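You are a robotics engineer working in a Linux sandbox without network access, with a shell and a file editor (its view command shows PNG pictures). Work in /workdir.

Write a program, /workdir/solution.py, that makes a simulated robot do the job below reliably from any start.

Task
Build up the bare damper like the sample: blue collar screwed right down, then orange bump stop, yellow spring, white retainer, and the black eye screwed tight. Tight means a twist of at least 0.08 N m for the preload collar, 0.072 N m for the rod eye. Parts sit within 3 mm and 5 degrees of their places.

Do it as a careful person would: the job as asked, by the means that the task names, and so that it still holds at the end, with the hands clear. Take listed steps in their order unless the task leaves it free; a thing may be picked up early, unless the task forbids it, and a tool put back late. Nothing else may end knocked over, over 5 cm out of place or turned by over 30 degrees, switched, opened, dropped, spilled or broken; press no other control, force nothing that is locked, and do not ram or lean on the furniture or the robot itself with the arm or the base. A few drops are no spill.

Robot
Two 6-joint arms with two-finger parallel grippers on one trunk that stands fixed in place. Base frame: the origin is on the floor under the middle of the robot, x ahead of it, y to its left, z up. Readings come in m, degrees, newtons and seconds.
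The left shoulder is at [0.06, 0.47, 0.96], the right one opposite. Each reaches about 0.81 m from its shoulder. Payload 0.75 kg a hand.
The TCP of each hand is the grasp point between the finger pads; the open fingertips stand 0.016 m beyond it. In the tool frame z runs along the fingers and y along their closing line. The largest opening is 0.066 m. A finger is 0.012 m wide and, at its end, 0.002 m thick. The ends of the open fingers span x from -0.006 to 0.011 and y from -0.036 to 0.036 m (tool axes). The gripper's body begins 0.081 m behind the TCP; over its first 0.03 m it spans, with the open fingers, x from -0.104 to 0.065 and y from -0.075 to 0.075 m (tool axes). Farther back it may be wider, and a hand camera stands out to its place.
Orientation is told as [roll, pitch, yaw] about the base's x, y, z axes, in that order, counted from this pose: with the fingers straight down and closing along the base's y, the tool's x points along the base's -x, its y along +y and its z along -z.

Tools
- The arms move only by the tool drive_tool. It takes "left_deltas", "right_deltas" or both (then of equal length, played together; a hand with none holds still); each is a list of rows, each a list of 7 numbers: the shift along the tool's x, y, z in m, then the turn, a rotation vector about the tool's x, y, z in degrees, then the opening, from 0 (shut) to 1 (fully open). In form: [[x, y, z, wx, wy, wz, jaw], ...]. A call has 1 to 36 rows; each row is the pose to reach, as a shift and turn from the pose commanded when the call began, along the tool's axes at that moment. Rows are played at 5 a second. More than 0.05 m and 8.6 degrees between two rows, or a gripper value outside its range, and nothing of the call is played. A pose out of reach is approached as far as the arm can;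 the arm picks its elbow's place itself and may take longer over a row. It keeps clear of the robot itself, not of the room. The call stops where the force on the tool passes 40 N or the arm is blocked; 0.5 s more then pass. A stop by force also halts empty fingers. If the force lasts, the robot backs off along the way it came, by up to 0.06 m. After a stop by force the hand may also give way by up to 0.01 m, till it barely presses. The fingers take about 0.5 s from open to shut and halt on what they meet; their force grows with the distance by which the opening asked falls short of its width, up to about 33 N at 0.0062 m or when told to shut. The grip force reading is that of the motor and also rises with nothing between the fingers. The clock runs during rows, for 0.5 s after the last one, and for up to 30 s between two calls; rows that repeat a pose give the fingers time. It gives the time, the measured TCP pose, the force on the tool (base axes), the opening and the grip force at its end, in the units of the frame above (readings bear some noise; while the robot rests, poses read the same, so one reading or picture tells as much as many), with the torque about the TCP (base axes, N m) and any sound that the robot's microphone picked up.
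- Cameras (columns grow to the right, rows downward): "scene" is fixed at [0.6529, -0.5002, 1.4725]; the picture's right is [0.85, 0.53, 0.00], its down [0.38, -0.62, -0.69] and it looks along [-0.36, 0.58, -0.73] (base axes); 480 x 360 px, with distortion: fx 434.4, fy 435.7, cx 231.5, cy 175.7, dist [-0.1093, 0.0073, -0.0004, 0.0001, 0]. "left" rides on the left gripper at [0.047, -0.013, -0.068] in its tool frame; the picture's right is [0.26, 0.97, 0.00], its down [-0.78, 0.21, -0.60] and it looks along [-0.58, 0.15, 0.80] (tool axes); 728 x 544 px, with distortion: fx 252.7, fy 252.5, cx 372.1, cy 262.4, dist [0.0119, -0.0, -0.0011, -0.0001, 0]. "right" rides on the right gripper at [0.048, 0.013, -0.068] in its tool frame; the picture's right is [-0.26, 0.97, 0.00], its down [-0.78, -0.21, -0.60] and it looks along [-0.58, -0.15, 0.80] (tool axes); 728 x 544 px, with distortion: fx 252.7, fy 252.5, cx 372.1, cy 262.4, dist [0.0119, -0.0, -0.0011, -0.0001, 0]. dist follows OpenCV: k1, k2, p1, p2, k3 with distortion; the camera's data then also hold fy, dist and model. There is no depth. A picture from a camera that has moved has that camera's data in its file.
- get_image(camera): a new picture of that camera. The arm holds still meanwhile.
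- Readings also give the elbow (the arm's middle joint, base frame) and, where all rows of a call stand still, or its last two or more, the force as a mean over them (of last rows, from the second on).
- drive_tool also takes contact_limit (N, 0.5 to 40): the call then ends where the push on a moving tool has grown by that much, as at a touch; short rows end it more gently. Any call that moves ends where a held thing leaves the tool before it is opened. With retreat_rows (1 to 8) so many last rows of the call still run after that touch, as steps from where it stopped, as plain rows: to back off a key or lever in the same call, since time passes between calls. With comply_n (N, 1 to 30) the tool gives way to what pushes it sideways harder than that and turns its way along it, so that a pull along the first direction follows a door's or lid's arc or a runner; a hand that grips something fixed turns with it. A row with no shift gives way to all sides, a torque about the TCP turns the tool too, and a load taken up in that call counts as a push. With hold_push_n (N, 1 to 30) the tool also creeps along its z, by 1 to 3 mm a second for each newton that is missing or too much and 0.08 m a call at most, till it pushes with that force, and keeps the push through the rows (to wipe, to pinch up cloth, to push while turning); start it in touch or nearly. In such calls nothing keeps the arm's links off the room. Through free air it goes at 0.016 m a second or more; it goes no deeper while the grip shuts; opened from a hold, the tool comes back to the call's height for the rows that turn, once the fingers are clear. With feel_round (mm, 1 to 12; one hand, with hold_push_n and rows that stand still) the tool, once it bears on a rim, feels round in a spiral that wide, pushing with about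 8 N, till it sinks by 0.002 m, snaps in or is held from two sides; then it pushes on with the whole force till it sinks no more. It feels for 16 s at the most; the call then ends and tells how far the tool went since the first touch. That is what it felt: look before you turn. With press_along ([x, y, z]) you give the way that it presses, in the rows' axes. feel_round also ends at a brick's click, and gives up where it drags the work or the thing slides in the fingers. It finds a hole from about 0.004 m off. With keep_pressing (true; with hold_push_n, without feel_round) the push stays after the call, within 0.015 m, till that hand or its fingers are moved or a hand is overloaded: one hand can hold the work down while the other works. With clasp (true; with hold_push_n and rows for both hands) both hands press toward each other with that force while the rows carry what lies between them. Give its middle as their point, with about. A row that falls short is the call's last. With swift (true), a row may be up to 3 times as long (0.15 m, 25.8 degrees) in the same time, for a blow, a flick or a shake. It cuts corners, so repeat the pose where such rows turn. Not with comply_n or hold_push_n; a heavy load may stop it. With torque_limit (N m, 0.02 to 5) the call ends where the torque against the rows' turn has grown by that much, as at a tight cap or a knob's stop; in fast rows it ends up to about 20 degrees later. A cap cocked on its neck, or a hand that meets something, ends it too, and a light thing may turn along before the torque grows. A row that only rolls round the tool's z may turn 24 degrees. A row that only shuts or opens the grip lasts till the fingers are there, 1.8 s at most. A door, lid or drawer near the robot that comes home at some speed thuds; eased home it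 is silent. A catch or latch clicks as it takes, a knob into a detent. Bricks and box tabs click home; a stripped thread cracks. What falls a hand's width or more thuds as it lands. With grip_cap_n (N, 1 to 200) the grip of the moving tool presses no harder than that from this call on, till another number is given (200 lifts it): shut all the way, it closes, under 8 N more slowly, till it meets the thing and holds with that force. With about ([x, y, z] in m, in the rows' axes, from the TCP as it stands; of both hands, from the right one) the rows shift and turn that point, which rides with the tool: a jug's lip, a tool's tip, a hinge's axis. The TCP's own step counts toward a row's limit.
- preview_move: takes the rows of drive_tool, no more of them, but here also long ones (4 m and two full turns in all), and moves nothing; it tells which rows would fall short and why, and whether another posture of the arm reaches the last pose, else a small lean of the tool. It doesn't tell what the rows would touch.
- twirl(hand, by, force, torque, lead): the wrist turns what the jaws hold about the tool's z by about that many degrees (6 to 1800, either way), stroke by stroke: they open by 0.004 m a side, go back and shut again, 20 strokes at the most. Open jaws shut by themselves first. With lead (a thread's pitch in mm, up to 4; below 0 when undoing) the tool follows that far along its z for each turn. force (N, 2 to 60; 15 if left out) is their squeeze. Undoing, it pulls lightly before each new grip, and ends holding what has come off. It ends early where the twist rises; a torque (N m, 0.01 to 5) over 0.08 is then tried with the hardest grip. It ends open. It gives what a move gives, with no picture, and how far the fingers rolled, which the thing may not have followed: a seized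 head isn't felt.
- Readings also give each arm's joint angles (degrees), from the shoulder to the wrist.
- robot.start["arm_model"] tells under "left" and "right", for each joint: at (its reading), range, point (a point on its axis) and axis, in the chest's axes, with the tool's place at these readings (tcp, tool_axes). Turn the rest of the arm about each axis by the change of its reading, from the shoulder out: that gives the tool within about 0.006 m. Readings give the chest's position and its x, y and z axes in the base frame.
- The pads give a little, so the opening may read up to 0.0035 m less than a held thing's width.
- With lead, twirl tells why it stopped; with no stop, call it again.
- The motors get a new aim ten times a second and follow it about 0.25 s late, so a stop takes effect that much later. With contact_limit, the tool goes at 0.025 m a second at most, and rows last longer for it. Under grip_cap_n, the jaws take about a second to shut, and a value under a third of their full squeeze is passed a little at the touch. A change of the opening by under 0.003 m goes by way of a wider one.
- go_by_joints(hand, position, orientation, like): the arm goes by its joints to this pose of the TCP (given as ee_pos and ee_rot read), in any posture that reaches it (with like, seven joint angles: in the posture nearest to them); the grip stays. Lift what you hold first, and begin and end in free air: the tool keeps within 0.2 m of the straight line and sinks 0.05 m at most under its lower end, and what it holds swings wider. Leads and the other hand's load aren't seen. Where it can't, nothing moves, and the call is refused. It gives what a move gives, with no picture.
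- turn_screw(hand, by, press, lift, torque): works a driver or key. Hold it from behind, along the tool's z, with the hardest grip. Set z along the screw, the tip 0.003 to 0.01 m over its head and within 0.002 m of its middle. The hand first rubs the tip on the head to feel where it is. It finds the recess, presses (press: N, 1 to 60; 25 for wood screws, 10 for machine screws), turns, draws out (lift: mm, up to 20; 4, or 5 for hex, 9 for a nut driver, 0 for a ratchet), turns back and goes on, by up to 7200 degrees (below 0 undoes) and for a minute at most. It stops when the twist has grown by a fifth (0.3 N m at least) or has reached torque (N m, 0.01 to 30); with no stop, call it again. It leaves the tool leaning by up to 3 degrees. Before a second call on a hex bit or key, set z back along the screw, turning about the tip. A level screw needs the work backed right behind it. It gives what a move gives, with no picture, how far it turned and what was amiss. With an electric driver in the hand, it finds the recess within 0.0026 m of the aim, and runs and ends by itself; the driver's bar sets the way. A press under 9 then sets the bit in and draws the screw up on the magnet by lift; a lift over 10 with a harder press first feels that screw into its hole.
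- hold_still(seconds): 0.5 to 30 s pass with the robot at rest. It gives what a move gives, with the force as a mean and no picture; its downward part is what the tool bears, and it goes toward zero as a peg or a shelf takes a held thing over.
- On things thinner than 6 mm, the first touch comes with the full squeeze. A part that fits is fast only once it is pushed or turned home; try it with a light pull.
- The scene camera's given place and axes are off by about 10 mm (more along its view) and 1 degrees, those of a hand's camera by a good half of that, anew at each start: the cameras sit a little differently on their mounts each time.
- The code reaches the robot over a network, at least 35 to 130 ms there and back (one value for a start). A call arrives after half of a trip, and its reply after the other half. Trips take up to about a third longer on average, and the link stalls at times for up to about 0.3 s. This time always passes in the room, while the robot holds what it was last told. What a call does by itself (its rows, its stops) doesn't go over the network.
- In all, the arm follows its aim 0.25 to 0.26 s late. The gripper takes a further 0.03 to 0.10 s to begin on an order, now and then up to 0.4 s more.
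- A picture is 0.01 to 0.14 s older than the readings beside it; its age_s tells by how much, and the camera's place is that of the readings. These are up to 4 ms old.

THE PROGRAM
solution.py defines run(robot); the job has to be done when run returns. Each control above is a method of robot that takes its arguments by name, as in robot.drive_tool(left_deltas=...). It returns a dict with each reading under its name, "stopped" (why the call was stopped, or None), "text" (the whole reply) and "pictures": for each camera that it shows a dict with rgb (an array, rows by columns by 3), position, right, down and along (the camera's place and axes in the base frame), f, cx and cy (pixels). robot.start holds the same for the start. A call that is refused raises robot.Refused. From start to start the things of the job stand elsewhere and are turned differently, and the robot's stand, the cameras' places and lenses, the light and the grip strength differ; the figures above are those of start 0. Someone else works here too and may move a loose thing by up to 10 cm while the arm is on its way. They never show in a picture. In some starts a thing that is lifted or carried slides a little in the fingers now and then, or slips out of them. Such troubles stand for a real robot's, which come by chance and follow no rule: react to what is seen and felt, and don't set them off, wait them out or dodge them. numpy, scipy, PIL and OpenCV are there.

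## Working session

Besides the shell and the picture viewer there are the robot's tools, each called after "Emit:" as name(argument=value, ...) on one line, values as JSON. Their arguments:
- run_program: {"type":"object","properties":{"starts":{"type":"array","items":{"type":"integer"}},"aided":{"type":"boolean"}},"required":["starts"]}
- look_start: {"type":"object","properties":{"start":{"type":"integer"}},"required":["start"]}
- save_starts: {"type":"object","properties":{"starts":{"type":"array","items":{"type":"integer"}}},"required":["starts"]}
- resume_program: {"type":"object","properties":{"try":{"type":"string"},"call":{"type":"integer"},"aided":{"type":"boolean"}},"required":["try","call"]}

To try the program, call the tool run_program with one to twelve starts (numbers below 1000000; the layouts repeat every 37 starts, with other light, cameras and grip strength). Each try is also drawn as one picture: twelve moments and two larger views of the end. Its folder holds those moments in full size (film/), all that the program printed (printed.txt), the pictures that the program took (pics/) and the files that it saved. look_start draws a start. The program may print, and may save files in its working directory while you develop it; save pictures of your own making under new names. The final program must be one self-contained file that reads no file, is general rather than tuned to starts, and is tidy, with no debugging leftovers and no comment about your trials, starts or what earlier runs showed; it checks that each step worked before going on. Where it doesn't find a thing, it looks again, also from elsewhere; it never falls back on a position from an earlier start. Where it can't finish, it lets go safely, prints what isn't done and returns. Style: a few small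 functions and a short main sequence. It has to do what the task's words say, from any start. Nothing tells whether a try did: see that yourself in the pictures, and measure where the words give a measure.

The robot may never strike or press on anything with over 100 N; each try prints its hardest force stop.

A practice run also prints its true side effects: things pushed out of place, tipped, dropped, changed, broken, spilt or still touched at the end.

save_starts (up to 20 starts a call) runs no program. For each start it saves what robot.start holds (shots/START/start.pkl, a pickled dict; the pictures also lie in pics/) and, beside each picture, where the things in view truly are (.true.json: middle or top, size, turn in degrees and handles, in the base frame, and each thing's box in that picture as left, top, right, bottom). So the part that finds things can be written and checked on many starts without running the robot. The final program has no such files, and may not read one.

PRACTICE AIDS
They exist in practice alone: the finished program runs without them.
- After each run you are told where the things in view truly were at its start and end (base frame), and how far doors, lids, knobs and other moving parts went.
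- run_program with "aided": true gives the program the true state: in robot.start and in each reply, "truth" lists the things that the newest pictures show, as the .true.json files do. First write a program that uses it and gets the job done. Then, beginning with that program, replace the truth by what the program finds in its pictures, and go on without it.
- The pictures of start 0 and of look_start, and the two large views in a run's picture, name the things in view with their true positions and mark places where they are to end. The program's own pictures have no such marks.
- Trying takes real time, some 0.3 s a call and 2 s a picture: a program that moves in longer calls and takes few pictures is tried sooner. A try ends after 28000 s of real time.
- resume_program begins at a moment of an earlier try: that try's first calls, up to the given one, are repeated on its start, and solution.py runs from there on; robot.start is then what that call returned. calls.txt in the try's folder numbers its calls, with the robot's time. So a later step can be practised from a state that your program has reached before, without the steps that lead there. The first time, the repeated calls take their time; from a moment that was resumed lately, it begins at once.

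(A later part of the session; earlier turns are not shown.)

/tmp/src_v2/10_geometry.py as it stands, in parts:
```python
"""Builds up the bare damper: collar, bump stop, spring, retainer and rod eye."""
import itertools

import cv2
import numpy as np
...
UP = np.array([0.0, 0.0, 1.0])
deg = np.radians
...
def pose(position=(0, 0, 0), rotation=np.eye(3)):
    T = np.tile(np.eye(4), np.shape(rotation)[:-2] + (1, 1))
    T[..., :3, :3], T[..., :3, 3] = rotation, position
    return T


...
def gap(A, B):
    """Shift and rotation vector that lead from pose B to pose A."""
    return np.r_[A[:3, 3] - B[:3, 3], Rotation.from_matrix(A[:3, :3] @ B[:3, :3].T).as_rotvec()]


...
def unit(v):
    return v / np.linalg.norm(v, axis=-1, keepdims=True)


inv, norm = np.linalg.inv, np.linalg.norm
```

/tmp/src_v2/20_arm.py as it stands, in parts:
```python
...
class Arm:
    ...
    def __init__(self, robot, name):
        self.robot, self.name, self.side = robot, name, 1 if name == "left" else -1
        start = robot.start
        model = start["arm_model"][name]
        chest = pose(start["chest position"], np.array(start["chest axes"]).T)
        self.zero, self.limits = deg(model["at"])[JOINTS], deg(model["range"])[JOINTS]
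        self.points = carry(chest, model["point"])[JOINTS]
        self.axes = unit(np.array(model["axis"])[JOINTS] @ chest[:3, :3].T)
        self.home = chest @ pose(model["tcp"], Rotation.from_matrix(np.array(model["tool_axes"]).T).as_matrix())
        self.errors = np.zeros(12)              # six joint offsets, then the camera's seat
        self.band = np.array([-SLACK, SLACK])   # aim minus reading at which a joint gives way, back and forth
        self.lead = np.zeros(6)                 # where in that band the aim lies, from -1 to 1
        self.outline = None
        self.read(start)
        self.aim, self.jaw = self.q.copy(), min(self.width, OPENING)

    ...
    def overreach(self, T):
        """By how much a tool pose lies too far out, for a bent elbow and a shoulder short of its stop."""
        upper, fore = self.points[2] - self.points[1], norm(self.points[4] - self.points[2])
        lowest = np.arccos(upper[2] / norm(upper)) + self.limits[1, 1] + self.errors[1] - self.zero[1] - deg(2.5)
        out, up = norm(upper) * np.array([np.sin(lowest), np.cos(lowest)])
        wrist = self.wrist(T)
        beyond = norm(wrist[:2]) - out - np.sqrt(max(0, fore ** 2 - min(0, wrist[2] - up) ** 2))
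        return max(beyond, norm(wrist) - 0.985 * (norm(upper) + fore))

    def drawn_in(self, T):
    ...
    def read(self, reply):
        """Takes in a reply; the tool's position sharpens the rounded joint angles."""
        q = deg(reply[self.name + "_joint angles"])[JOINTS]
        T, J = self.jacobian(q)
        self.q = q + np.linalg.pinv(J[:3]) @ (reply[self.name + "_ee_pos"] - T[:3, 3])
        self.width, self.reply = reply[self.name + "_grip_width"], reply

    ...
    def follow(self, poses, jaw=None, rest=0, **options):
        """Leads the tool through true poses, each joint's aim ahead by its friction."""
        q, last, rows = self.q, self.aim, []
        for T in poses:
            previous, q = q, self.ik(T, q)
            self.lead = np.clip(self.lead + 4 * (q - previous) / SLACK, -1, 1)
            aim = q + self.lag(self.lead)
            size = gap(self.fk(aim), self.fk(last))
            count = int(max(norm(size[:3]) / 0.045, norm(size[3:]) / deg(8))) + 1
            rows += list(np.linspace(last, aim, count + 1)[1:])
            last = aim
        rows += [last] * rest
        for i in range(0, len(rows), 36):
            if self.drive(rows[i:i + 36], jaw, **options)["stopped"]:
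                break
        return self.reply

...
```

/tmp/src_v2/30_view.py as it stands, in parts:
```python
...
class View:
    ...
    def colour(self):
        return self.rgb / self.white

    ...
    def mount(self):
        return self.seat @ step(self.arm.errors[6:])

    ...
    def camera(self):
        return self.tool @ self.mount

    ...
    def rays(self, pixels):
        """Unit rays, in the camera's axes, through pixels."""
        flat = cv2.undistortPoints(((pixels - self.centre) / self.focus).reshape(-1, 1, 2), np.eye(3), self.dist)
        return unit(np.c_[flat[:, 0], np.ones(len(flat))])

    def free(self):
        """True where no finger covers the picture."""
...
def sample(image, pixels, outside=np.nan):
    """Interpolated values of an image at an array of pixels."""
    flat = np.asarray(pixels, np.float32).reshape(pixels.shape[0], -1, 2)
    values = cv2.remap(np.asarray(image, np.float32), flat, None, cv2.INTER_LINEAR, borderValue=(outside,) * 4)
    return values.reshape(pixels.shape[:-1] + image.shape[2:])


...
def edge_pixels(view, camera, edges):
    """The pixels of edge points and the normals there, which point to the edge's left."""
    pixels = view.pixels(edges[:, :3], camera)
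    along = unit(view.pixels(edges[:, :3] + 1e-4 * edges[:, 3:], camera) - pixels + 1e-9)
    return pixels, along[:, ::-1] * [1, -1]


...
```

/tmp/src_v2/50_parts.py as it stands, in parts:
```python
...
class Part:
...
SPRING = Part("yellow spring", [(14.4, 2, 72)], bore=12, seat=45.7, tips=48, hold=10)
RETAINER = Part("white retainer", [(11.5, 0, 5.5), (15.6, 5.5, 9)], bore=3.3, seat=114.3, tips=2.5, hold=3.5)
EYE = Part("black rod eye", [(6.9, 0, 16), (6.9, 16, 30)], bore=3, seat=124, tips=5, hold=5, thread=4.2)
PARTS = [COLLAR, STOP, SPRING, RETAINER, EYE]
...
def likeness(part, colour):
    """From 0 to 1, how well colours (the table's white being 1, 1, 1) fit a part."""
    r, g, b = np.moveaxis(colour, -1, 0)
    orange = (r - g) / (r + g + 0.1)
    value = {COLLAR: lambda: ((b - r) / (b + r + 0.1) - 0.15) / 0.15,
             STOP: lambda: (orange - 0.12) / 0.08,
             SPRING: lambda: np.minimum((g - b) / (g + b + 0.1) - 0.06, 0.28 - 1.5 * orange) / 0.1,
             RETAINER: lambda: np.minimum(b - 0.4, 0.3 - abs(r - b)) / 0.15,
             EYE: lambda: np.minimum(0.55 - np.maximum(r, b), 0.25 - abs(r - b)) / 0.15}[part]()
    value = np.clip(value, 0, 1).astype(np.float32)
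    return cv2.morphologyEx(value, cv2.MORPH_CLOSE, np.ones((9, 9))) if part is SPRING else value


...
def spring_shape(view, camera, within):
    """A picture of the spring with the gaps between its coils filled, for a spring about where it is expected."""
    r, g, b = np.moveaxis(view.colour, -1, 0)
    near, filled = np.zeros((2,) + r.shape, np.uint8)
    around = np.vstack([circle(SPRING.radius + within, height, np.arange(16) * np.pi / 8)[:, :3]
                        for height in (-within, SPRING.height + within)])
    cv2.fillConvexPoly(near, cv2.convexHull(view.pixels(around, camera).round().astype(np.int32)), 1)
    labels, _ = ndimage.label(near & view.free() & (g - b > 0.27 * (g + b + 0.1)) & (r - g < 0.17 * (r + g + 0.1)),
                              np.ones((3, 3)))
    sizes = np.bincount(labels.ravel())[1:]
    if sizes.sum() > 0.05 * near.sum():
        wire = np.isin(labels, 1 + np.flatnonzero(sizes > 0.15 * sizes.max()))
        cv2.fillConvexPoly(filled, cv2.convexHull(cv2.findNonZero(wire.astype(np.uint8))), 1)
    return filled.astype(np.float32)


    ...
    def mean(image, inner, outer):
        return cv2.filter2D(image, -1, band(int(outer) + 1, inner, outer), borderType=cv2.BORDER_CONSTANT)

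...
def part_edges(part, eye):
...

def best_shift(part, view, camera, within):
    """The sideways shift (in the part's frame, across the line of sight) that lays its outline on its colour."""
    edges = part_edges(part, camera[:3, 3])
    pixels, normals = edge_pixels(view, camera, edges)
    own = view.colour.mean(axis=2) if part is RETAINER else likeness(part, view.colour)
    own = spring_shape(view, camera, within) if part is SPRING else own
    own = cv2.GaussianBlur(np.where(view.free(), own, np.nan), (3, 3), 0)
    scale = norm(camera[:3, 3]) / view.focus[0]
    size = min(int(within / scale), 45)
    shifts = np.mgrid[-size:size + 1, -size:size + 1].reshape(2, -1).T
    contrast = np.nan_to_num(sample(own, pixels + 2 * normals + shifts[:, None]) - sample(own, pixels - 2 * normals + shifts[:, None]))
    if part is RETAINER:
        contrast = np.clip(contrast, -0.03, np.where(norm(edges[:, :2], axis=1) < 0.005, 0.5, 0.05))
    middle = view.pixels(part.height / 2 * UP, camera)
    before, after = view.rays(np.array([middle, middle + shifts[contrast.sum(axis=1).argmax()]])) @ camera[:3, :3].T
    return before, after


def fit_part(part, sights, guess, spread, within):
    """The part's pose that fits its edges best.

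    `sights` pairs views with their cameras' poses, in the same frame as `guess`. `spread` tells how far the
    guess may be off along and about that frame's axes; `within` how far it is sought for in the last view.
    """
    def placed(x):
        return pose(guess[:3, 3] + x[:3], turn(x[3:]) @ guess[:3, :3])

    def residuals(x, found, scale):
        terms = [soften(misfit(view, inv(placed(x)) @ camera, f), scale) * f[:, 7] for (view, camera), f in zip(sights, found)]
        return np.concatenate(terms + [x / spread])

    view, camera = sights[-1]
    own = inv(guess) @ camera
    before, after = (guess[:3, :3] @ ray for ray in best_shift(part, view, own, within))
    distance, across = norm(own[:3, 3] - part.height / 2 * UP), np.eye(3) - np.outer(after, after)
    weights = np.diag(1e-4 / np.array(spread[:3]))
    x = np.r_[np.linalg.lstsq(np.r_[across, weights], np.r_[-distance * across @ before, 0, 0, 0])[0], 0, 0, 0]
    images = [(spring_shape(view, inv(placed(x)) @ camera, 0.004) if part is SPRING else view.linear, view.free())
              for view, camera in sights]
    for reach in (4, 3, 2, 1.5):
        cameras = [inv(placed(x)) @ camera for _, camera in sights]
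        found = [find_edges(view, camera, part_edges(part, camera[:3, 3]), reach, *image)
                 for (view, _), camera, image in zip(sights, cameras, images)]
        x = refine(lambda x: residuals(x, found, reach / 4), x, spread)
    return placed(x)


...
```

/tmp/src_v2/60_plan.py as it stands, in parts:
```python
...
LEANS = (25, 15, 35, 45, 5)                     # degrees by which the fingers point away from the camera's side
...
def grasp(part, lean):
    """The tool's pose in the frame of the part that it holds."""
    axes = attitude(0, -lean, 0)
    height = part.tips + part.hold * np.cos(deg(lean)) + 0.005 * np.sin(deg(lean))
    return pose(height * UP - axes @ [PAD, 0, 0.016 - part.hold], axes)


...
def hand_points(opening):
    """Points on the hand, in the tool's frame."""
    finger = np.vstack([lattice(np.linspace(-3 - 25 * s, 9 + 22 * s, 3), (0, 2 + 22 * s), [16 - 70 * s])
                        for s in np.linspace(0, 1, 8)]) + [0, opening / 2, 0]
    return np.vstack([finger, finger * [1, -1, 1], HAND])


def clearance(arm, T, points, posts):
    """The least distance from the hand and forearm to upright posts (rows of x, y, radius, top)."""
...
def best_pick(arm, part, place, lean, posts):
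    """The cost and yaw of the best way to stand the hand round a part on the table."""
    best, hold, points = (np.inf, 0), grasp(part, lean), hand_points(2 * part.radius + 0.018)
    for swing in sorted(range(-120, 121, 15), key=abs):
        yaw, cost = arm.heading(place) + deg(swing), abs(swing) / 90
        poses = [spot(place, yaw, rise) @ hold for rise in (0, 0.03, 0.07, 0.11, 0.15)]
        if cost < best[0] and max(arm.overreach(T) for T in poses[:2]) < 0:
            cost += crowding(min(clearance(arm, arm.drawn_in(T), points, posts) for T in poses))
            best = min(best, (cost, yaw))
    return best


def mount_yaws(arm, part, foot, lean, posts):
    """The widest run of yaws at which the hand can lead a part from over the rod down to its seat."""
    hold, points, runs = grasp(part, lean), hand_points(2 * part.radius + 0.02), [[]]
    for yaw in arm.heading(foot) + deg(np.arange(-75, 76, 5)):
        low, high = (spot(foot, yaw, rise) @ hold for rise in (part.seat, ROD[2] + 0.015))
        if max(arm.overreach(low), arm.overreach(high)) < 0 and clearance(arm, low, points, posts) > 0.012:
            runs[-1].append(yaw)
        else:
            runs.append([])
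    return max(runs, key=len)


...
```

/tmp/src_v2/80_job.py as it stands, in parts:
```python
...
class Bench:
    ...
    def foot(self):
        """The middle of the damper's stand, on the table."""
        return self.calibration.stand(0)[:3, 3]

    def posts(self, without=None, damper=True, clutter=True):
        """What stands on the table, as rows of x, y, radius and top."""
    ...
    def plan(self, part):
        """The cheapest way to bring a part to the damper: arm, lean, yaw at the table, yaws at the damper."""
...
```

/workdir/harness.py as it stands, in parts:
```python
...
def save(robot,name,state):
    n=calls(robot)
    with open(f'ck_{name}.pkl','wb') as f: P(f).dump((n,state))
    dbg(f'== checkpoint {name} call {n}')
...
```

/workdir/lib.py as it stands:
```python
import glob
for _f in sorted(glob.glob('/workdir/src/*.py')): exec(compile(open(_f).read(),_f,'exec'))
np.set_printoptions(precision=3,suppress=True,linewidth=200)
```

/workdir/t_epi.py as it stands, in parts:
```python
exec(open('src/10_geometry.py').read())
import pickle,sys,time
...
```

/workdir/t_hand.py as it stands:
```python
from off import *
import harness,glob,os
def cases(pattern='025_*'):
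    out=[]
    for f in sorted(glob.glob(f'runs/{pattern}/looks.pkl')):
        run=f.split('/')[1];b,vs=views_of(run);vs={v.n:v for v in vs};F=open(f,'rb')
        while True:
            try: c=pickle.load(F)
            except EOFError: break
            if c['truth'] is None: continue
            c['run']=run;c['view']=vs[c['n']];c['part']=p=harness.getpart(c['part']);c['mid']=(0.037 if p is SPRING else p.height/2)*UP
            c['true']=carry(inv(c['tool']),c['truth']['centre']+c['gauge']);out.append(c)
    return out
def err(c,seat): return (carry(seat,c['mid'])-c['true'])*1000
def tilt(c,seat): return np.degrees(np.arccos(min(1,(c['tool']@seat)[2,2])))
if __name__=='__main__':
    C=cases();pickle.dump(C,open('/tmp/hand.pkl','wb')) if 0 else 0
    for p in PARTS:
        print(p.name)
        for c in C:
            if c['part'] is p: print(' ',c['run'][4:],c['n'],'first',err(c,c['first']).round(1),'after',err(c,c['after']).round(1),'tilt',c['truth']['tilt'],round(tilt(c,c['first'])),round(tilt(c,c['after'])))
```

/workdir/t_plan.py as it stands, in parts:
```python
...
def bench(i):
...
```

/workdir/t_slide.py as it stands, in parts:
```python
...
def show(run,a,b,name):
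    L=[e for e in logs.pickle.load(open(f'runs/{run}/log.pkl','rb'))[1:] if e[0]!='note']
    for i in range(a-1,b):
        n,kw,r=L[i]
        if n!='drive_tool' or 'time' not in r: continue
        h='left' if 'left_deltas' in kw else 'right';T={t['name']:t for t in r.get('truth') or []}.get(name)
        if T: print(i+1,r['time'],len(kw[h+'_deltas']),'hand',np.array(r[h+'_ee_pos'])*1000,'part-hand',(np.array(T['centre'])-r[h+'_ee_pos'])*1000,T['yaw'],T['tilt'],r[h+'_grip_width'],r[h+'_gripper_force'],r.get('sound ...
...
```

```bash
cd /workdir; python - <<'EOF'
def sub(p,*pairs):
    s=open(p).read()
    for a,b in pairs:
        assert s.count(a)==1,(p,a,s.count(a))
        s=s.replace(a,b)
    open(p,'w').write(s)
sub('src/10_geometry.py',('import itertools\n','import itertools\nfrom contextlib import suppress\n'))
sub('src/20_arm.py',
('''        self.errors = np.zeros(12) ''','''        self.upper, self.fore = norm(self.points[[2, 4]] - self.points[[1, 2]], axis=1)
        self.errors = np.zeros(12) '''),
('''        upper, fore = self.points[2] - self.points[1], norm(self.points[4] - self.points[2])
        lowest = np.arccos(upper[2] / norm(upper)) + self.limits[1, 1] + self.errors[1] - self.zero[1] - deg(2.5)
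        out, up = norm(upper) * np.array([np.sin(lowest), np.cos(lowest)])
        wrist = self.wrist(T)
        beyond = norm(wrist[:2]) - out - np.sqrt(max(0, fore ** 2 - min(0, wrist[2] - up) ** 2))
        return max(beyond, norm(wrist) - 0.985 * (norm(upper) + fore))
''','''        slope = np.arccos((self.points[2, 2] - self.points[1, 2]) / self.upper)
        lowest = slope + self.limits[1, 1] + self.errors[1] - self.zero[1] - deg(2.5)
        out, up = self.upper * np.array([np.sin(lowest), np.cos(lowest)])
        wrist = self.wrist(T)
        beyond = norm(wrist[:2]) - out - np.sqrt(max(0, self.fore ** 2 - min(0, wrist[2] - up) ** 2))
        return max(beyond, norm(wrist) - 0.985 * (self.upper + self.fore))

    def bent(self, T):
        """True if the wrist is well bent at a tool pose; a straight one would spin."""
        wrist = self.wrist(T)
        along = (wrist @ wrist + self.upper ** 2 - self.fore ** 2) / (2 * norm(wrist))
        upward = unit(UP - wrist * wrist[2] / (wrist @ wrist))
        elbow = along * unit(wrist) + np.sqrt(max(0, self.upper ** 2 - along ** 2)) * upward
        return unit(wrist - elbow) @ T[:3, 2] < np.cos(deg(17))
'''),
('''            count = int(max(norm(size[:3]) / 0.045, norm(size[3:]) / deg(8))) + 1
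''','''            count = int(max(norm(size[:3]) / 0.045, norm(size[3:]) / deg(8), abs(aim - last).max() / deg(16))) + 1
'''))
sub('src/50_parts.py',
('(orange - 0.12) / 0.08','(orange - 0.15) / 0.08'),('0.28 - 1.5 * orange','0.35 - 1.5 * orange'),
('r - g < 0.17 *','r - g < 0.21 *'),('sizes.sum() > 0.05 * near.sum()','sizes.sum() > 0.03 * near.sum()'),
(s:=open('src/50_parts.py').read(),s) )
s=open('src/50_parts.py').read()
old=s[s.index('def best_shift'):s.index('def fit_part')]
new='''def contrast(part, view, camera, within):
    """A function that tells how well the part's colour ends at its edges, for a camera pose and shifts in pixels."""
    own = view.colour.mean(axis=2) if part is RETAINER else likeness(part, view.colour)
    own = spring_shape(view, camera, within) if part is SPRING else own
    own = cv2.GaussianBlur(np.where(view.free(), own, np.nan), (3, 3), 0)

    def scores(camera, shifts=np.zeros((1, 2))):
        edges = part_edges(part, camera[:3, 3])
        pixels, normals = edge_pixels(view, camera, edges)
        inside, outside = (sample(own, pixels + k * normals + shifts[:, None]) for k in (2, -2))
        steps = np.nan_to_num(inside - outside)
        if part is RETAINER:
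            steps = np.clip(steps, -0.03, np.where(norm(edges[:, :2], axis=1) < 0.005, 0.5, 0.05))
        return steps, normals

    return scores


def best_shift(part, view, camera, within):
    """The rays, in the part's frame, to where it is expected and to where its outline lies on its colour."""
    size = min(int(within * view.focus[0] / norm(camera[:3, 3])), 45)
    shifts = np.mgrid[-size:size + 1, -size:size + 1].reshape(2, -1).T
    steps, _ = contrast(part, view, camera, within)(camera, shifts)
    middle = view.pixels(part.height / 2 * UP, camera)
    return view.rays(np.array([middle, middle + shifts[steps.sum(axis=1).argmax()]])) @ camera[:3, :3].T


def slide(part, view, camera):
    """How far a held part lies higher on its axis than expected."""
    scores, rises = contrast(part, view, camera, 0.02), np.arange(part.tips - part.height, 0.007, 0.0005)
    support = [steps[0] @ abs(normals[:, 1]) for steps, normals in (scores(pose(-rise * UP) @ camera) for rise in rises)]
    return rises[np.argmax(np.where(abs(rises) < 0.0016, 1.3, 1) * support + 1e-3 * (abs(rises) < 0.0003))]


'''
open('src/50_parts.py','w').write(s.replace(old,new))
sub('src/60_plan.py',
('max(arm.overreach(T) for T in poses[:2]) < 0:','max(map(arm.overreach, poses[:2])) < 0 and all(map(arm.bent, poses)):'),
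('''        if max(arm.overreach(low), arm.overreach(high)) < 0 and clearance(arm, low, points, posts) > 0.012:''',
'''        if max(map(arm.overreach, (low, high))) < 0 and arm.bent(low) and clearance(arm, low, points, posts) > 0.012:'''))
EOF
cat > t_hand2.py <<'EOF'
from t_hand import *
C=cases()
for p in PARTS:
    o=[];E=[];F=[]
    for c in C:
        if c['part'] is not p: continue
        v=c['view'];s=slide(p,v,inv(c['first'])@v.mount);true=-(c['first'][:3,2]@err(c,c['first']))
        if abs(s*1000-true)>2 or abs(s)>0.002: o.append('%s/%d %.1f(%.1f)'%(c['run'][9:],c['n'],s*1000,true))
        seat=c['first']@pose(s*UP*(abs(s)>0.002))
        seen=fit_part(p,[(v,v.mount)],seat,[.001,.0007,.001,.01,.01,.01],0.0015);ray=unit(seat[:3,3]-v.mount[:3,3]);d=gap(seen,seat)[:3]
        E.append(err(c,pose(d-ray*(d@ray))@seat)@seat[:3,:3]);F.append(err(c,seat)@seat[:3,:3])
    print(p.name,' | '.join(o),'\n  fit',np.mean(E,0),np.std(E,0),abs(np.array(E)).max(0),'\n  no fit',np.mean(F,0),np.std(F,0),abs(np.array(F)).max(0))
EOF
python t_hand2.py
```

```text
Traceback (most recent call last):
  File "<stdin>", line 35, in <module>
  File "<stdin>", line 4, in sub
AssertionError: ('src/50_parts.py', '\n\n# ---------------------------------------------------------------- finding the parts\n\nclass Part:\n    """A loose part. Its frame has the origin in the middle of its foot and z along its axis."""\n\n    def __init__(self, name, rings, bore, seat, tips, hold, thread=0):\n        self.name, self.rings, self.bore = name, np.array(rings) / 1000, bore / 1000\n        self.radius, self.height = self.rings[:, 0].max(), self.rings[:, 2].max()\n        self.width = 2 * self.radius - 0.0007   # what the opening reads when it is held\n        self.seat = seat / 1000                 #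 its foot over the table when it is in place\n        self.tips = tips / 1000                 # the lowest fingertip over its foot when it is picked up\n        self.hold = hold / 1000                 # from the fingertips back to the middle of the grip\n        self.thread = thread / 1000             # how far it is screwed down\n\n\nCOLLAR = Part("blue collar", [(16.7, 0, 8.8)], bore=11.2, seat=36.7, tips=1.5, hold=3.5, thread=4.3)\nSTOP = Part("orange bump stop", [(8, 0, 12)], bore=3.2, seat=88, tips=2.5, hold=4.5)\nSPRING = Part("yellow spring", [(14.4, 2, 72)], bore=12, seat=45.7, tips=48, hold=10)\nRETAINER = Part("white retainer", [(11.5, 0, 5.5), (15.6, 5.5, 9)], bore=3.3, seat=114.3, tips=2.5, hold=3.5)\nEYE = Part("black rod eye", [(6.9, 0, 16), (6.9, 16, 30)], bore=3, seat=124, tips=5, hold=5, thread=4.2)\nPARTS = [COLLAR, STOP, SPRING, RETAINER, EYE]\nGRID = np.moveaxis(np.mgrid[0.18:0.66:0.001, -0.42:0.40:0.001], 0, -1)\n\n\ndef likeness(part, colour):\n    """From 0 to 1, how well colours (the table\'s white being 1, 1, 1) fit a part."""\n    r, g, b = np.moveaxis(colour, -1, 0)\n    orange = (r - g) / (r + g + 0.1)\n    value = {COLLAR: lambda: ((b - r) / (b + r + 0.1) - 0.15) / 0.15,\n             STOP: lambda: (orange - 0.12) / 0.08,\n             SPRING: lambda: np.minimum((g - b) / (g + b + 0.1) - 0.06, 0.28 - 1.5 * orange) / 0.1,\n             RETAINER: lambda: np.minimum(b - 0.4, 0.3 - abs(r - b)) / 0.15,\n             EYE: lambda: np.minimum(0.55 - np.maximum(r, b), 0.25 - abs(r - b)) / 0.15}[part]()\n    value = np.clip(value, 0, 1).astype(np.float32)\n    return cv2.morphologyEx(value, cv2.MORPH_CLOSE, np.ones((9, 9))) if part is SPRING else value\n\n\ndef outline(part, eye):\n    """The edges of a part\'s outline seen from the eye (in its frame),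 each with the part on its left."""\n    edges, facing = [], np.arctan2(eye[1], eye[0])\n    for radius, low, high in part.rings:\n        half = np.arccos(min(1, radius / norm(eye[:2])))\n        near, far = np.linspace(-half, half, 18)[1:-1], np.linspace(half, 2 * np.pi - half, 22)[1:-1]\n        edges.append(flanks(radius, low, high, eye, int(np.clip((high - low) * 800, 4, 20))))\n        for height, above in ((low, -1), (high, 1)):\n            behind = (eye[2] - height) * above > 0\n            edges.append(circle(radius, height, facing + (far if behind else near)) * [1, 1, 1, *[-above * (-1) ** behind] * 3])\n    edges = np.vstack(edges)\n    points = edges[:, :3]\n    beyond = ~hidden(points, eye, part.rings) & ~hidden(points, 2 * points - eye, part.rings)\n    return edges[beyond]\n\n\ndef spring_shape(view, camera, within):\n    """A picture of the spring with the gaps between its coils filled, for a spring about where it is expected."""\n    r, g, b = np.moveaxis(view.colour, -1, 0)\n    near, filled = np.zeros((2,) + r.shape, np.uint8)\n    around = np.vstack([circle(SPRING.radius + within, height, np.arange(16) * np.pi / 8)[:, :3]\n                        for height in (-within, SPRING.height + within)])\n    cv2.fillConvexPoly(near, cv2.convexHull(view.pixels(around, camera).round().astype(np.int32)), 1)\n    labels, _ = ndimage.label(near & view.free() & (g - b > 0.27 * (g + b + 0.1)) & (r - g < 0.17 * (r + g + 0.1)),\n                              np.ones((3, 3)))\n    sizes = np.bincount(labels.ravel())[1:]\n    if sizes.sum() > 0.05 * near.sum():\n        wire = np.isin(labels, 1 + np.flatnonzero(sizes > 0.15 * sizes.max()))\n        cv2.fillConvexPoly(filled, cv2.convexHull(cv2.findNonZero(wire.astype(np.uint8))), 1)\n    return filled.astype(np.float32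)\n\n\ndef agreement(part, view, camera):\n    """From 0 to 1, how much the view looks as if the part were there; None where it would not show."""\n    edges = outline(part, camera[:3, 3])\n    pixels = view.pixels(edges[:, :3], camera)\n    middle, free = view.pixels(part.height / 2 * UP, camera), view.free()\n    own = likeness(part, view.colour)\n    inner, outer = middle + 0.7 * (pixels - middle), pixels + unit(pixels - middle) * 0.004 * view.focus / norm(camera[:3, 3])\n    shows = np.minimum(sample(free, inner[None], 0), sample(free, outer[None], 0))[0] > 0.99\n    if shows.mean() < 0.3:\n        return None\n    inside, outside = (sample(own, p[None, shows]).mean() for p in (inner, outer))\n    if part is RETAINER:\n        grey, hole = view.colour.mean(axis=2), view.pixels(part.height * UP, camera)\n        darkest = np.nanmin(sample(grey, hole + np.mgrid[-2:3, -2:3].T, 1))\n        return inside * np.clip(3 * (1 - darkest / np.median(sample(grey, inner[None, shows]))), 0, 1)\n    return inside * (1 - outside)\n\n\ndef candidates(part, top):\n    """The likeliest places of a part in a top view, with their scores."""\n    def mean(image, inner, outer):\n        return cv2.filter2D(image, -1, band(int(outer) + 1, inner, outer), borderType=cv2.BORDER_CONSTANT)\n\n    radius, bore, table = 1000 * part.radius, 1000 * part.bore, likeness(RETAINER, top)\n    if part is RETAINER:\n        grey = top.mean(axis=2)\n        face = mean(grey, bore + 2, radius - 2)\n        rough = np.sqrt(abs(mean(grey ** 2, bore + 2, radius - 2) - face ** 2))\n        scores = np.clip(2.5 * (face - mean(grey, 0, bore - 1) - 3 * rough) / (face + 0.1), 0, 1)\n        scores *= mean(table, bore + 2, radius + 8) ** 2\n    else:\n        scores = mean(likeness(part, top), 0 if part in (SPRING, EYE)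 else bore + 0.5, radius)\n        scores *= (0.1 + 0.9 * mean(table, radius + 3, radius + 10)) ** (1 if part is SPRING else 2)\n    for _ in range(5):\n        best = np.unravel_index(scores.argmax(), scores.shape)\n        yield GRID[best], scores[best]\n        scores[norm(GRID - GRID[best], axis=2) < 0.01] = 0\n\n\ndef rank_places(part, views, top, stands):\n    """Places where the part may stand, best first, with how well the top view and the single views bear it out."""\n    ranked = []\n    for (x, y), score in candidates(part, top):\n        place = pose((x, y, TABLE))\n        votes = [agreement(part, view, inv(place) @ view.camera) for view in views\n                 if not any(hidden(np.array([[x - a, y - b, part.height / 2]]), view.camera[:3, 3] - (a, b, TABLE),\n                                   [(BUILT[0], 0, BUILT[2])])[0] for a, b, _ in stands)]\n        votes = [vote for vote in votes if vote is not None and np.isfinite(vote)]\n        if votes and norm(stands[:, :2] - (x, y), axis=1).min() > 0.03:\n            ranked.append((max(score, 0) ** 0.5 * np.percentile(votes, 45), place))\n    return sorted(ranked, key=lambda entry: -entry[0])\n\n\ndef part_edges(part, eye):\n    edges = outline(part, eye)\n    if part is EYE:\n        return edges[edges[:, 2] < part.rings[0, 2] - 0.001]\n    if part is SPRING:\n        return edges\n    return np.r_[edges, circle(part.bore, part.height, np.arange(20) * np.pi / 10) * [1, 1, 1, -1, -1, -1]]\n\n\ndef best_shift(part, view, camera, within):\n    """The sideways shift (in the part\'s frame, across the line of sight) that lays its outline on its colour."""\n    edges = part_edges(part, camera[:3, 3])\n    pixels, normals = edge_pixels(view, camera, edges)\n    own = view.colour.mean(axis=2) if part is RETAINER else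 likeness(part, view.colour)\n    own = spring_shape(view, camera, within) if part is SPRING else own\n    own = cv2.GaussianBlur(np.where(view.free(), own, np.nan), (3, 3), 0)\n    scale = norm(camera[:3, 3]) / view.focus[0]\n    size = min(int(within / scale), 45)\n    shifts = np.mgrid[-size:size + 1, -size:size + 1].reshape(2, -1).T\n    contrast = np.nan_to_num(sample(own, pixels + 2 * normals + shifts[:, None]) - sample(own, pixels - 2 * normals + shifts[:, None]))\n    if part is RETAINER:\n        contrast = np.clip(contrast, -0.03, np.where(norm(edges[:, :2], axis=1) < 0.005, 0.5, 0.05))\n    middle = view.pixels(part.height / 2 * UP, camera)\n    before, after = view.rays(np.array([middle, middle + shifts[contrast.sum(axis=1).argmax()]])) @ camera[:3, :3].T\n    return before, after\n\n\ndef fit_part(part, sights, guess, spread, within):\n    """The part\'s pose that fits its edges best.\n\n    `sights` pairs views with their cameras\' poses, in the same frame as `guess`. `spread` tells how far the\n    guess may be off along and about that frame\'s axes; `within` how far it is sought for in the last view.\n    """\n    def placed(x):\n        return pose(guess[:3, 3] + x[:3], turn(x[3:]) @ guess[:3, :3])\n\n    def residuals(x, found, scale):\n        terms = [soften(misfit(view, inv(placed(x)) @ camera, f), scale) * f[:, 7] for (view, camera), f in zip(sights, found)]\n        return np.concatenate(terms + [x / spread])\n\n    view, camera = sights[-1]\n    own = inv(guess) @ camera\n    before, after = (guess[:3, :3] @ ray for ray in best_shift(part, view, own, within))\n    distance, across = norm(own[:3, 3] - part.height / 2 * UP), np.eye(3) - np.outer(after, after)\n    weights = np.diag(1e-4 / np.array(spread[:3]))\n    x = np.r_[np.linalg.lstsq(np.r_[across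, weights], np.r_[-distance * across @ before, 0, 0, 0])[0], 0, 0, 0]\n    images = [(spring_shape(view, inv(placed(x)) @ camera, 0.004) if part is SPRING else view.linear, view.free())\n              for view, camera in sights]\n    for reach in (4, 3, 2, 1.5):\n        cameras = [inv(placed(x)) @ camera for _, camera in sights]\n        found = [find_edges(view, camera, part_edges(part, camera[:3, 3]), reach, *image)\n                 for (view, _), camera, image in zip(sights, cameras, images)]\n        x = refine(lambda x: residuals(x, found, reach / 4), x, spread)\n    return placed(x)\n\n\ndef height_on_rod(part, view, camera):\n    """The height of a part\'s foot on the damper: where its rims lie on the strongest edges of the view."""\n    image = spring_shape(view, pose(-part.seat * UP) @ camera, 0.01)[..., None] if part is SPRING else view.colour\n    image = cv2.GaussianBlur(np.where(view.free()[..., None], image, np.nan), (0, 0), 1.2)\n\n    def support(height):\n        own = pose(-height * UP) @ camera\n        edges = part_edges(part, own[:3, 3])\n        front = circle(part.radius, part.height, np.arctan2(own[1, 3], own[0, 3]) + np.linspace(-1, 1, 16))\n        pixels, normals = edge_pixels(view, own, np.r_[edges[norm(edges[:, :2], axis=1) > part.bore + 0.001],\n                                                       front[:16 * (part in (COLLAR, STOP, RETAINER))]])\n        change = np.diff(sample(image, pixels + np.multiply.outer((-1.5, 1.5), normals)), axis=0).reshape(len(pixels), -1)\n        return np.nansum(np.sqrt(abs(change)) * abs(normals[:, 1:]))\n\n    return max(part.seat + np.arange(-0.003, 0.012, 0.00025), key=support)\n', 0)
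Traceback (most recent call last):
  File "/workdir/t_hand2.py", line 7, in <module>
    v=c['view'];s=slide(p,v,inv(c['first'])@v.mount);true=-(c['first'][:3,2]@err(c,c['first']))
                  ^^^^^
NameError: name 'slide' is not defined. Did you mean: 'slice'?
```

```bash
cd /workdir; cat > ed.py <<'EOF'
def sub(p,*pairs):
    p='/workdir/src/'+p if '/' not in p else p;s=open(p).read()
    for a,b in pairs:
        assert s.count(a)==1,(p,a[:70],s.count(a))
        s=s.replace(a,b)
    open(p,'w').write(s)
def between(p,a,b,new):
    "replaces from the start of a up to (not including) b; b=None: to the end"
    p='/workdir/src/'+p;s=open(p).read();i=s.index(a);j=s.index(b,i+1) if b else len(s)
    open(p,'w').write(s[:i]+new+s[j:])
EOF
python - <<'EOF'
from ed import *
sub('50_parts.py',
('(orange - 0.12) / 0.08','(orange - 0.15) / 0.08'),('0.28 - 1.5 * orange','0.35 - 1.5 * orange'),
('r - g < 0.17 *','r - g < 0.21 *'),('sizes.sum() > 0.05 * near.sum()','sizes.sum() > 0.03 * near.sum()'))
between('50_parts.py','def best_shift','def fit_part','''def contrast(part, view, camera, within):
    """A function that tells how well the part's colour ends at its edges, for a camera pose and shifts in pixels."""
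    own = view.colour.mean(axis=2) if part is RETAINER else likeness(part, view.colour)
    own = spring_shape(view, camera, within) if part is SPRING else own
    own = cv2.GaussianBlur(np.where(view.free(), own, np.nan), (3, 3), 0)

    def scores(camera, shifts=np.zeros((1, 2))):
        edges = part_edges(part, camera[:3, 3])
        pixels, normals = edge_pixels(view, camera, edges)
        inside, outside = (sample(own, pixels + k * normals + shifts[:, None]) for k in (2, -2))
        steps = np.nan_to_num(inside - outside)
        if part is RETAINER:
            steps = np.clip(steps, -0.03, np.where(norm(edges[:, :2], axis=1) < 0.005, 0.5, 0.05))
        return steps, normals

    return scores


def best_shift(part, view, camera, within):
    """The rays, in the part's frame, to where it is expected and to where its outline lies on its colour."""
    size = min(int(within * view.focus[0] / norm(camera[:3, 3])), 45)
    shifts = np.mgrid[-size:size + 1, -size:size + 1].reshape(2, -1).T
    steps, _ = contrast(part, view, camera, within)(camera, shifts)
    middle = view.pixels(part.height / 2 * UP, camera)
    return view.rays(np.array([middle, middle + shifts[steps.sum(axis=1).argmax()]])) @ camera[:3, :3].T


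def slide(part, view, camera):
    """How far a held part lies higher on its axis than expected."""
    scores, rises = contrast(part, view, camera, 0.02), np.arange(part.tips - part.height, 0.007, 0.0005)
    support = [steps[0] @ abs(normals[:, 1]) for steps, normals in (scores(pose(-rise * UP) @ camera) for rise in rises)]
    return rises[np.argmax(np.where(abs(rises) < 0.0016, 1.3, 1) * support + 1e-3 * (abs(rises) < 0.0003))]


''')
sub('60_plan.py',
('max(arm.overreach(T) for T in poses[:2]) < 0:','max(map(arm.overreach, poses[:2])) < 0 and all(map(arm.bent, poses)):'),
('''        if max(arm.overreach(low), arm.overreach(high)) < 0 and clearance(arm, low, points, posts) > 0.012:''',
'''        if max(map(arm.overreach, (low, high))) < 0 and arm.bent(low) and clearance(arm, low, points, posts) > 0.012:'''))
EOF
python t_hand2.py
```

```text
blue collar 0/56 -0.3(1.8) 
  fit [ 0.445  0.091 -0.82 ] [0.554 0.743 0.582] [1.151 2.278 1.768] 
  no fit [ 0.36   0.093 -0.91 ] [0.557 0.82  0.506] [1.143 1.773 1.781]
orange bump stop 0/184 3.0(1.6) | 0/189 2.5(2.7) | 4/158 -3.5(0.8) | 6/219 1.5(-1.4) | 8/140 5.5(5.6) | 8/145 5.5(5.9) 
  fit [ 0.103  0.431 -0.157] [0.643 0.781 1.203] [1.64  1.876 4.092] 
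  no fit [-0.313  0.101 -0.641] [0.778 0.87  1.21 ] [1.698 1.625 4.265]
yellow spring 0/230 -5.0(-6.4) | 10/166 -20.5(-20.6) | 10/170 -20.5(-20.0) | 10/172 -20.5(-20.1) | 10/176 -20.5(-20.6) 
  fit [-0.2   0.17  0.5 ] [0.853 1.115 1.014] [2.057 2.869 2.947] 
  no fit [-0.45   0.122  0.358] [0.791 0.989 1.268] [1.853 2.61  3.434]
white retainer  
  fit [-0.304 -0.034 -0.431] [0.565 0.556 0.407] [1.669 1.14  1.359] 
  no fit [-0.438 -0.467 -0.423] [0.664 0.827 0.581] [2.327 1.818 1.381]
black rod eye 7/278 -14.0(0.4) 
  fit [-0.432 -0.111 -1.022] [0.722 0.96  3.563] [ 1.985  1.9   14.205] 
  no fit [-0.486 -0.164 -1.023] [0.691 1.031 3.608] [ 1.834  2.077 14.367]
```

```bash
cd /workdir; cat > t_tmp.py <<'EOF'
from t_hand import *
C=cases();ims=[]
for r,n in [('4',158),('7',278),('11',379)]:
    c=[c for c in C if c['run'][9:]==r and c['n']==n][0];v=c['view'];p=c['part'];cam=inv(c['first'])@v.mount
    sc=contrast(p,v,cam,.02);S=np.arange(-.015,.007,.001)
    print(np.array([(lambda a:a[0][0]@abs(a[1][:,1]))(sc(pose(-s*UP)@cam)) for s in S]).round(1),abs(sc(cam)[1][:,1]).sum())
    im=v.rgb.copy();im[~v.free()]//=2
    for i in (im,np.dstack([likeness(p,v.colour)*255]*3)): ims.append(show(type('V',(),{'rgb':i}),[v.pixels(part_edges(p,cam[:3,3])[:,:3],cam)],2,box=(310,140,430,270)))
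from PIL import Image
Image.fromarray(np.vstack([np.hstack(ims[::2]),np.hstack(ims[1::2])])).save('/tmp/v.png')
for p in (COLLAR,STOP,SPRING,EYE):
  o=[]
  for c in C:
    if c['part'] is p:
        v=c['view'];cam=inv(c['first'])@v.mount;sc=contrast(p,v,cam,.02);o.append(max((lambda a:a[0][0]@abs(a[1][:,1]))(sc(pose(-s*UP)@cam)) for s in np.arange(-.002,.003,.0005)))
  print(p.name,np.round(o,1))
EOF
python t_tmp.py
```

```text
[-4.1 -0.7  0.9  3.7  4.3  1.8 -0.6 -4.8 -5.9 -2.2  0.8  7.1  9.1  3.   1.4  0.7  1.4  3.2 -2.  -1.2  1.3  1.9] 44.88024909001839
[ 2.7  4.1  3.1  0.5 -0.4 -0.2 -0.   0.8  1.7  2.1  2.2  2.6  2.9  3.   2.6  1.   2.4  2.1  0.   0.   0.   0. ] 15.286599334287663
[1.2 1.6 2.1 2.6 3.9 5.1 5.  3.4 1.9 1.3 1.5 1.3 1.1 2.3 6.3 6.3 2.5 0.1 0.  0.  0.  0. ] 15.120222746999529
blue collar [20.8 19.9 16.7 17.4 25.9 19.7 22.8 21.4 24.8 18.5 26.4 25.  24.3 20.9 14.4 17.8 23.6 19.4 22.  22.  25.6 22.8 26.5 26.4 21.9]
orange bump stop [ 4.9  8.1 12.9 11.  11.6 14.3 11.9 12.3  3.2 14.5 14.7 16.4 12.6 13.8  0.   0.1 12.4 14.4]
yellow spring [18.7 20.8 23.1  4.9  3.3  3.6  4.   3.4 21.4 22.4 22.5 17.3 21.6 16.3 17.5 17.  13.7 11.8 12.5 13.9 25.7 22.8 12.5 13.8 13.3 18.1 16.4 12.2 22.9 20.9 25.2 16.7]
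black rod eye [ 9.8  6.7 11.6  7.1 11.9 11.  10.2  7.6 11.9  9.7 12.   3.   4.8 10.7  5.4]
```

View /tmp/v.png

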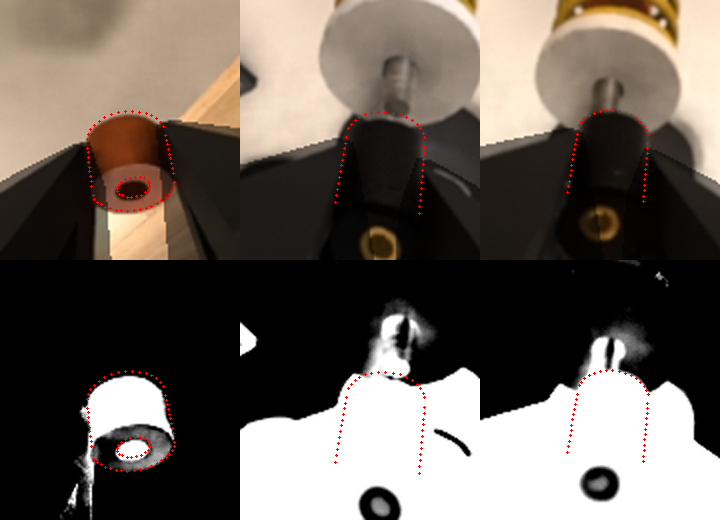

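```bash
cd /workdir; python - <<'EOF'
from ed import *
sub('50_parts.py',('(orange - 0.15) / 0.08','(orange - 0.12) / 0.08'),
('''    own = view.colour.mean(axis=2) if part is RETAINER else likeness(part, view.colour)
    own = spring_shape(view, camera, within) if part is SPRING else own
''','''    grey = view.colour.mean(axis=2)
    own = {RETAINER: lambda: grey, EYE: lambda: -np.log(np.clip(grey, 0.03, 0.7)),
           SPRING: lambda: spring_shape(view, camera, within)}.get(part, lambda: likeness(part, view.colour))()
'''),
('np.arange(part.tips - part.height, 0.007, 0.0005)','np.arange(-2.2 * part.hold, 0.007, 0.0005)'))
EOF
python t_hand2.py | grep -v "no fit"; python t_tmp.py | sed -n 1,3p
```

```text
blue collar  
  fit [ 0.445  0.091 -0.82 ] [0.554 0.743 0.582] [1.151 2.278 1.768] 
orange bump stop 0/184 3.1(1.6) | 0/189 2.1(2.7) | 4/163 2.1(1.5) | 6/219 1.1(-1.4) | 8/140 5.6(5.6) | 8/145 5.6(5.9) | 8/207 2.1(1.7) 
  fit [-0.001  0.391  0.147] [0.524 0.793 0.721] [1.155 1.871 2.407] 
yellow spring 0/230 -5.0(-6.4) | 10/166 -20.5(-20.6) | 10/170 -20.5(-20.0) | 10/172 -20.5(-20.1) | 10/176 -20.5(-20.6) 
  fit [-0.2   0.17  0.5 ] [0.853 1.115 1.014] [2.057 2.869 2.947] 
white retainer  
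  fit [-0.304 -0.034 -0.431] [0.565 0.556 0.407] [1.669 1.14  1.359] 
black rod eye  
  fit [-0.408 -0.051 -0.046] [0.741 0.94  0.545] [1.984 1.9   1.05 ] 
[-3.8 -0.5  0.4  1.9  2.2  0.9  0.  -1.8 -2.6 -1.   0.2  2.9  3.6  0.7  2.6  8.   8.7  4.5 -3.9 -4.8 -0.7  2.2] 44.88024909001839
[ 1.6  2.5  2.5  1.1  0.5  0.6  0.5  0.8  1.3  1.5  1.7  2.3  3.   3.   2.7  2.4 10.  13.3  4.   1.3  1.3  0.5] 15.286599334287663
[ 0.8  0.9  1.   1.1  1.6  2.3  2.9  2.5  1.5  0.9  0.6  0.5  0.8  1.9  7.5 16.8 15.2  4.7  1.8  1.7  1.   1.1] 15.120222746999529
```

```bash
cd /workdir; python - <<'EOF'
from ed import *
sub('60_plan.py',('''    hold, points, runs = grasp(part, lean), hand_points(2 * part.radius + 0.02), [[]]
''','''    hold, points, runs = grasp(part, lean), hand_points(2 * part.radius + 0.02), [[]]
    if part is COLLAR and lean < LEANS[0]:
        return []                               # the rod would meet the gripper's body
'''))
EOF
cat > t_plan2.py <<'EOF'
from t_plan import *
import lib
last=[0]
lib.print=lambda *a:last.__setitem__(0,a[2])
rng=np.random.default_rng(0);bad=0;N=0
for i in range(37):
    B=bench(i)
    if B is None: continue
    o=[]
    for p in PARTS:
        try: arm,lean,yaw,yaws=B.plan(p);s='%4.1f %s%2d'%(last[0],arm.name[0],lean)
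        except Failed: s='  NONE  '
        keep=B.places[p];f=0
        for k in range(3):
            while True:
                a=rng.uniform(0,6.28);q=keep+rng.uniform(.04,.1)*np.array([np.cos(a),np.sin(a),0]);P=B.posts(p)
                if (norm(P[:,:2]-q[:2],axis=1)-P[:,2]-p.radius).min()>0.012 and q[0]>.22: break
            B.places[p]=q;N+=1
            try: B.plan(p)
            except Failed: f+=1;bad+=1
        o.append(s+' '+'x'*f+' '*(3-f))
        B.calibration.covers[0].append((p.radius,p.seat,p.seat+p.height));del B.places[p]
    print(str(i).ljust(2),B.foot[:2].round(2),'|'.join(o),flush=True)
print(bad,N)
EOF
time python t_plan2.py
```

```text
0  [ 0.48 -0.  ]  0.9 r25    | 0.3 r25    | 0.8 l25    | 0.3 r25    | 1.1 r25    
1  [ 0.43 -0.04]  0.7 r25    | 0.0 r25    | 0.6 l25    | 0.0 r25    | 0.2 r25    
2  [0.48 0.01]  2.0 r25    | 0.6 r25    | 0.6 l25    | 0.9 r25    | 3.7 r45 xx 
3  [ 0.44 -0.09]  1.5 r25 xx | 0.0 r25    | 0.8 r35    | 0.5 r25    | 0.2 r25    
4  [ 0.44 -0.09]  0.2 r25    | 0.2 r25    | 0.0 r25    | 0.3 r25    | 0.5 r25    
5  [ 0.43 -0.09]  0.0 r25 x  | 0.0 r25    | 2.0 l35    | 0.1 r25    | 0.2 r25    
6  [ 0.48 -0.14]   NONE   xx | 0.0 r25    | 0.0 r25    | 0.3 r25    | 0.3 r25    
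8  [0.44 0.01]  0.3 l25    | 0.1 r25    | 0.1 l25    | 0.1 r25    | 0.0 l25    
10 [ 0.44 -0.14]  0.3 r25    | 0.0 r25    | 0.2 r25    | 0.5 r25    | 0.5 r25    
11 [0.48 0.01]  1.1 l25    | 0.4 l25    | 0.7 l25    | 0.9 r25    | 1.1 l25    
13 [ 0.48 -0.  ]  0.9 r25    | 0.3 r25    | 0.8 l25    | 0.6 r25    | 1.1 r25    
14 [ 0.43 -0.04]  0.0 r25    | 0.0 r25    | 0.6 l25    | 0.3 r25    | 0.3 r25    
17 [0.48 0.07]  2.1 l25    | 0.3 l25    | 0.0 l25    | 2.8 r35    | 0.3 l25    
19 [ 0.43 -0.04]  0.0 r25    | 0.5 l25    | 0.8 r35    | 0.3 r25    | 0.5 r25    
20 [ 0.44 -0.14]  0.2 r25    | 0.3 r25    | 0.0 r25    | 0.3 r25    | 0.3 r25    
21 [ 0.48 -0.09]  0.8 r25 xx | 0.1 r25    | 1.3 r35    | 0.5 r25    | 0.5 r25    
22 [ 0.48 -0.  ]  2.8 l25    | 0.3 r25    | 0.6 l25    | 0.8 r25    | 1.1 r25    
28 [0.44 0.06]  0.2 l25    | 0.3 l25    | 0.3 l25    | 0.5 l25    | 0.0 l25    
29 [ 0.48 -0.  ]  1.4 r35    | 0.3 r25    | 0.6 l25    | 1.3 r25    | 1.1 r25    
30 [0.44 0.01]   NONE   xxx| 0.1 r25    | 0.1 l25    | 0.3 r25    | 0.3 r25    
33 [ 0.44 -0.14]  0.2 r25    | 0.3 r25    | 2.4 r45    | 0.3 r25    | 0.5 r25    
34 [ 0.44 -0.14]  0.2 r25    | 0.5 r25    | 0.0 r25    | 0.3 r25    | 0.5 r25    
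36 [ 0.44 -0.14]  1.4 r25    | 0.2 r25    | 0.0 r25    | 1.9 r25    | 0.3 r25    
12 345
real	0m25.299s
user	0m25.310s
sys	0m0.081s
```

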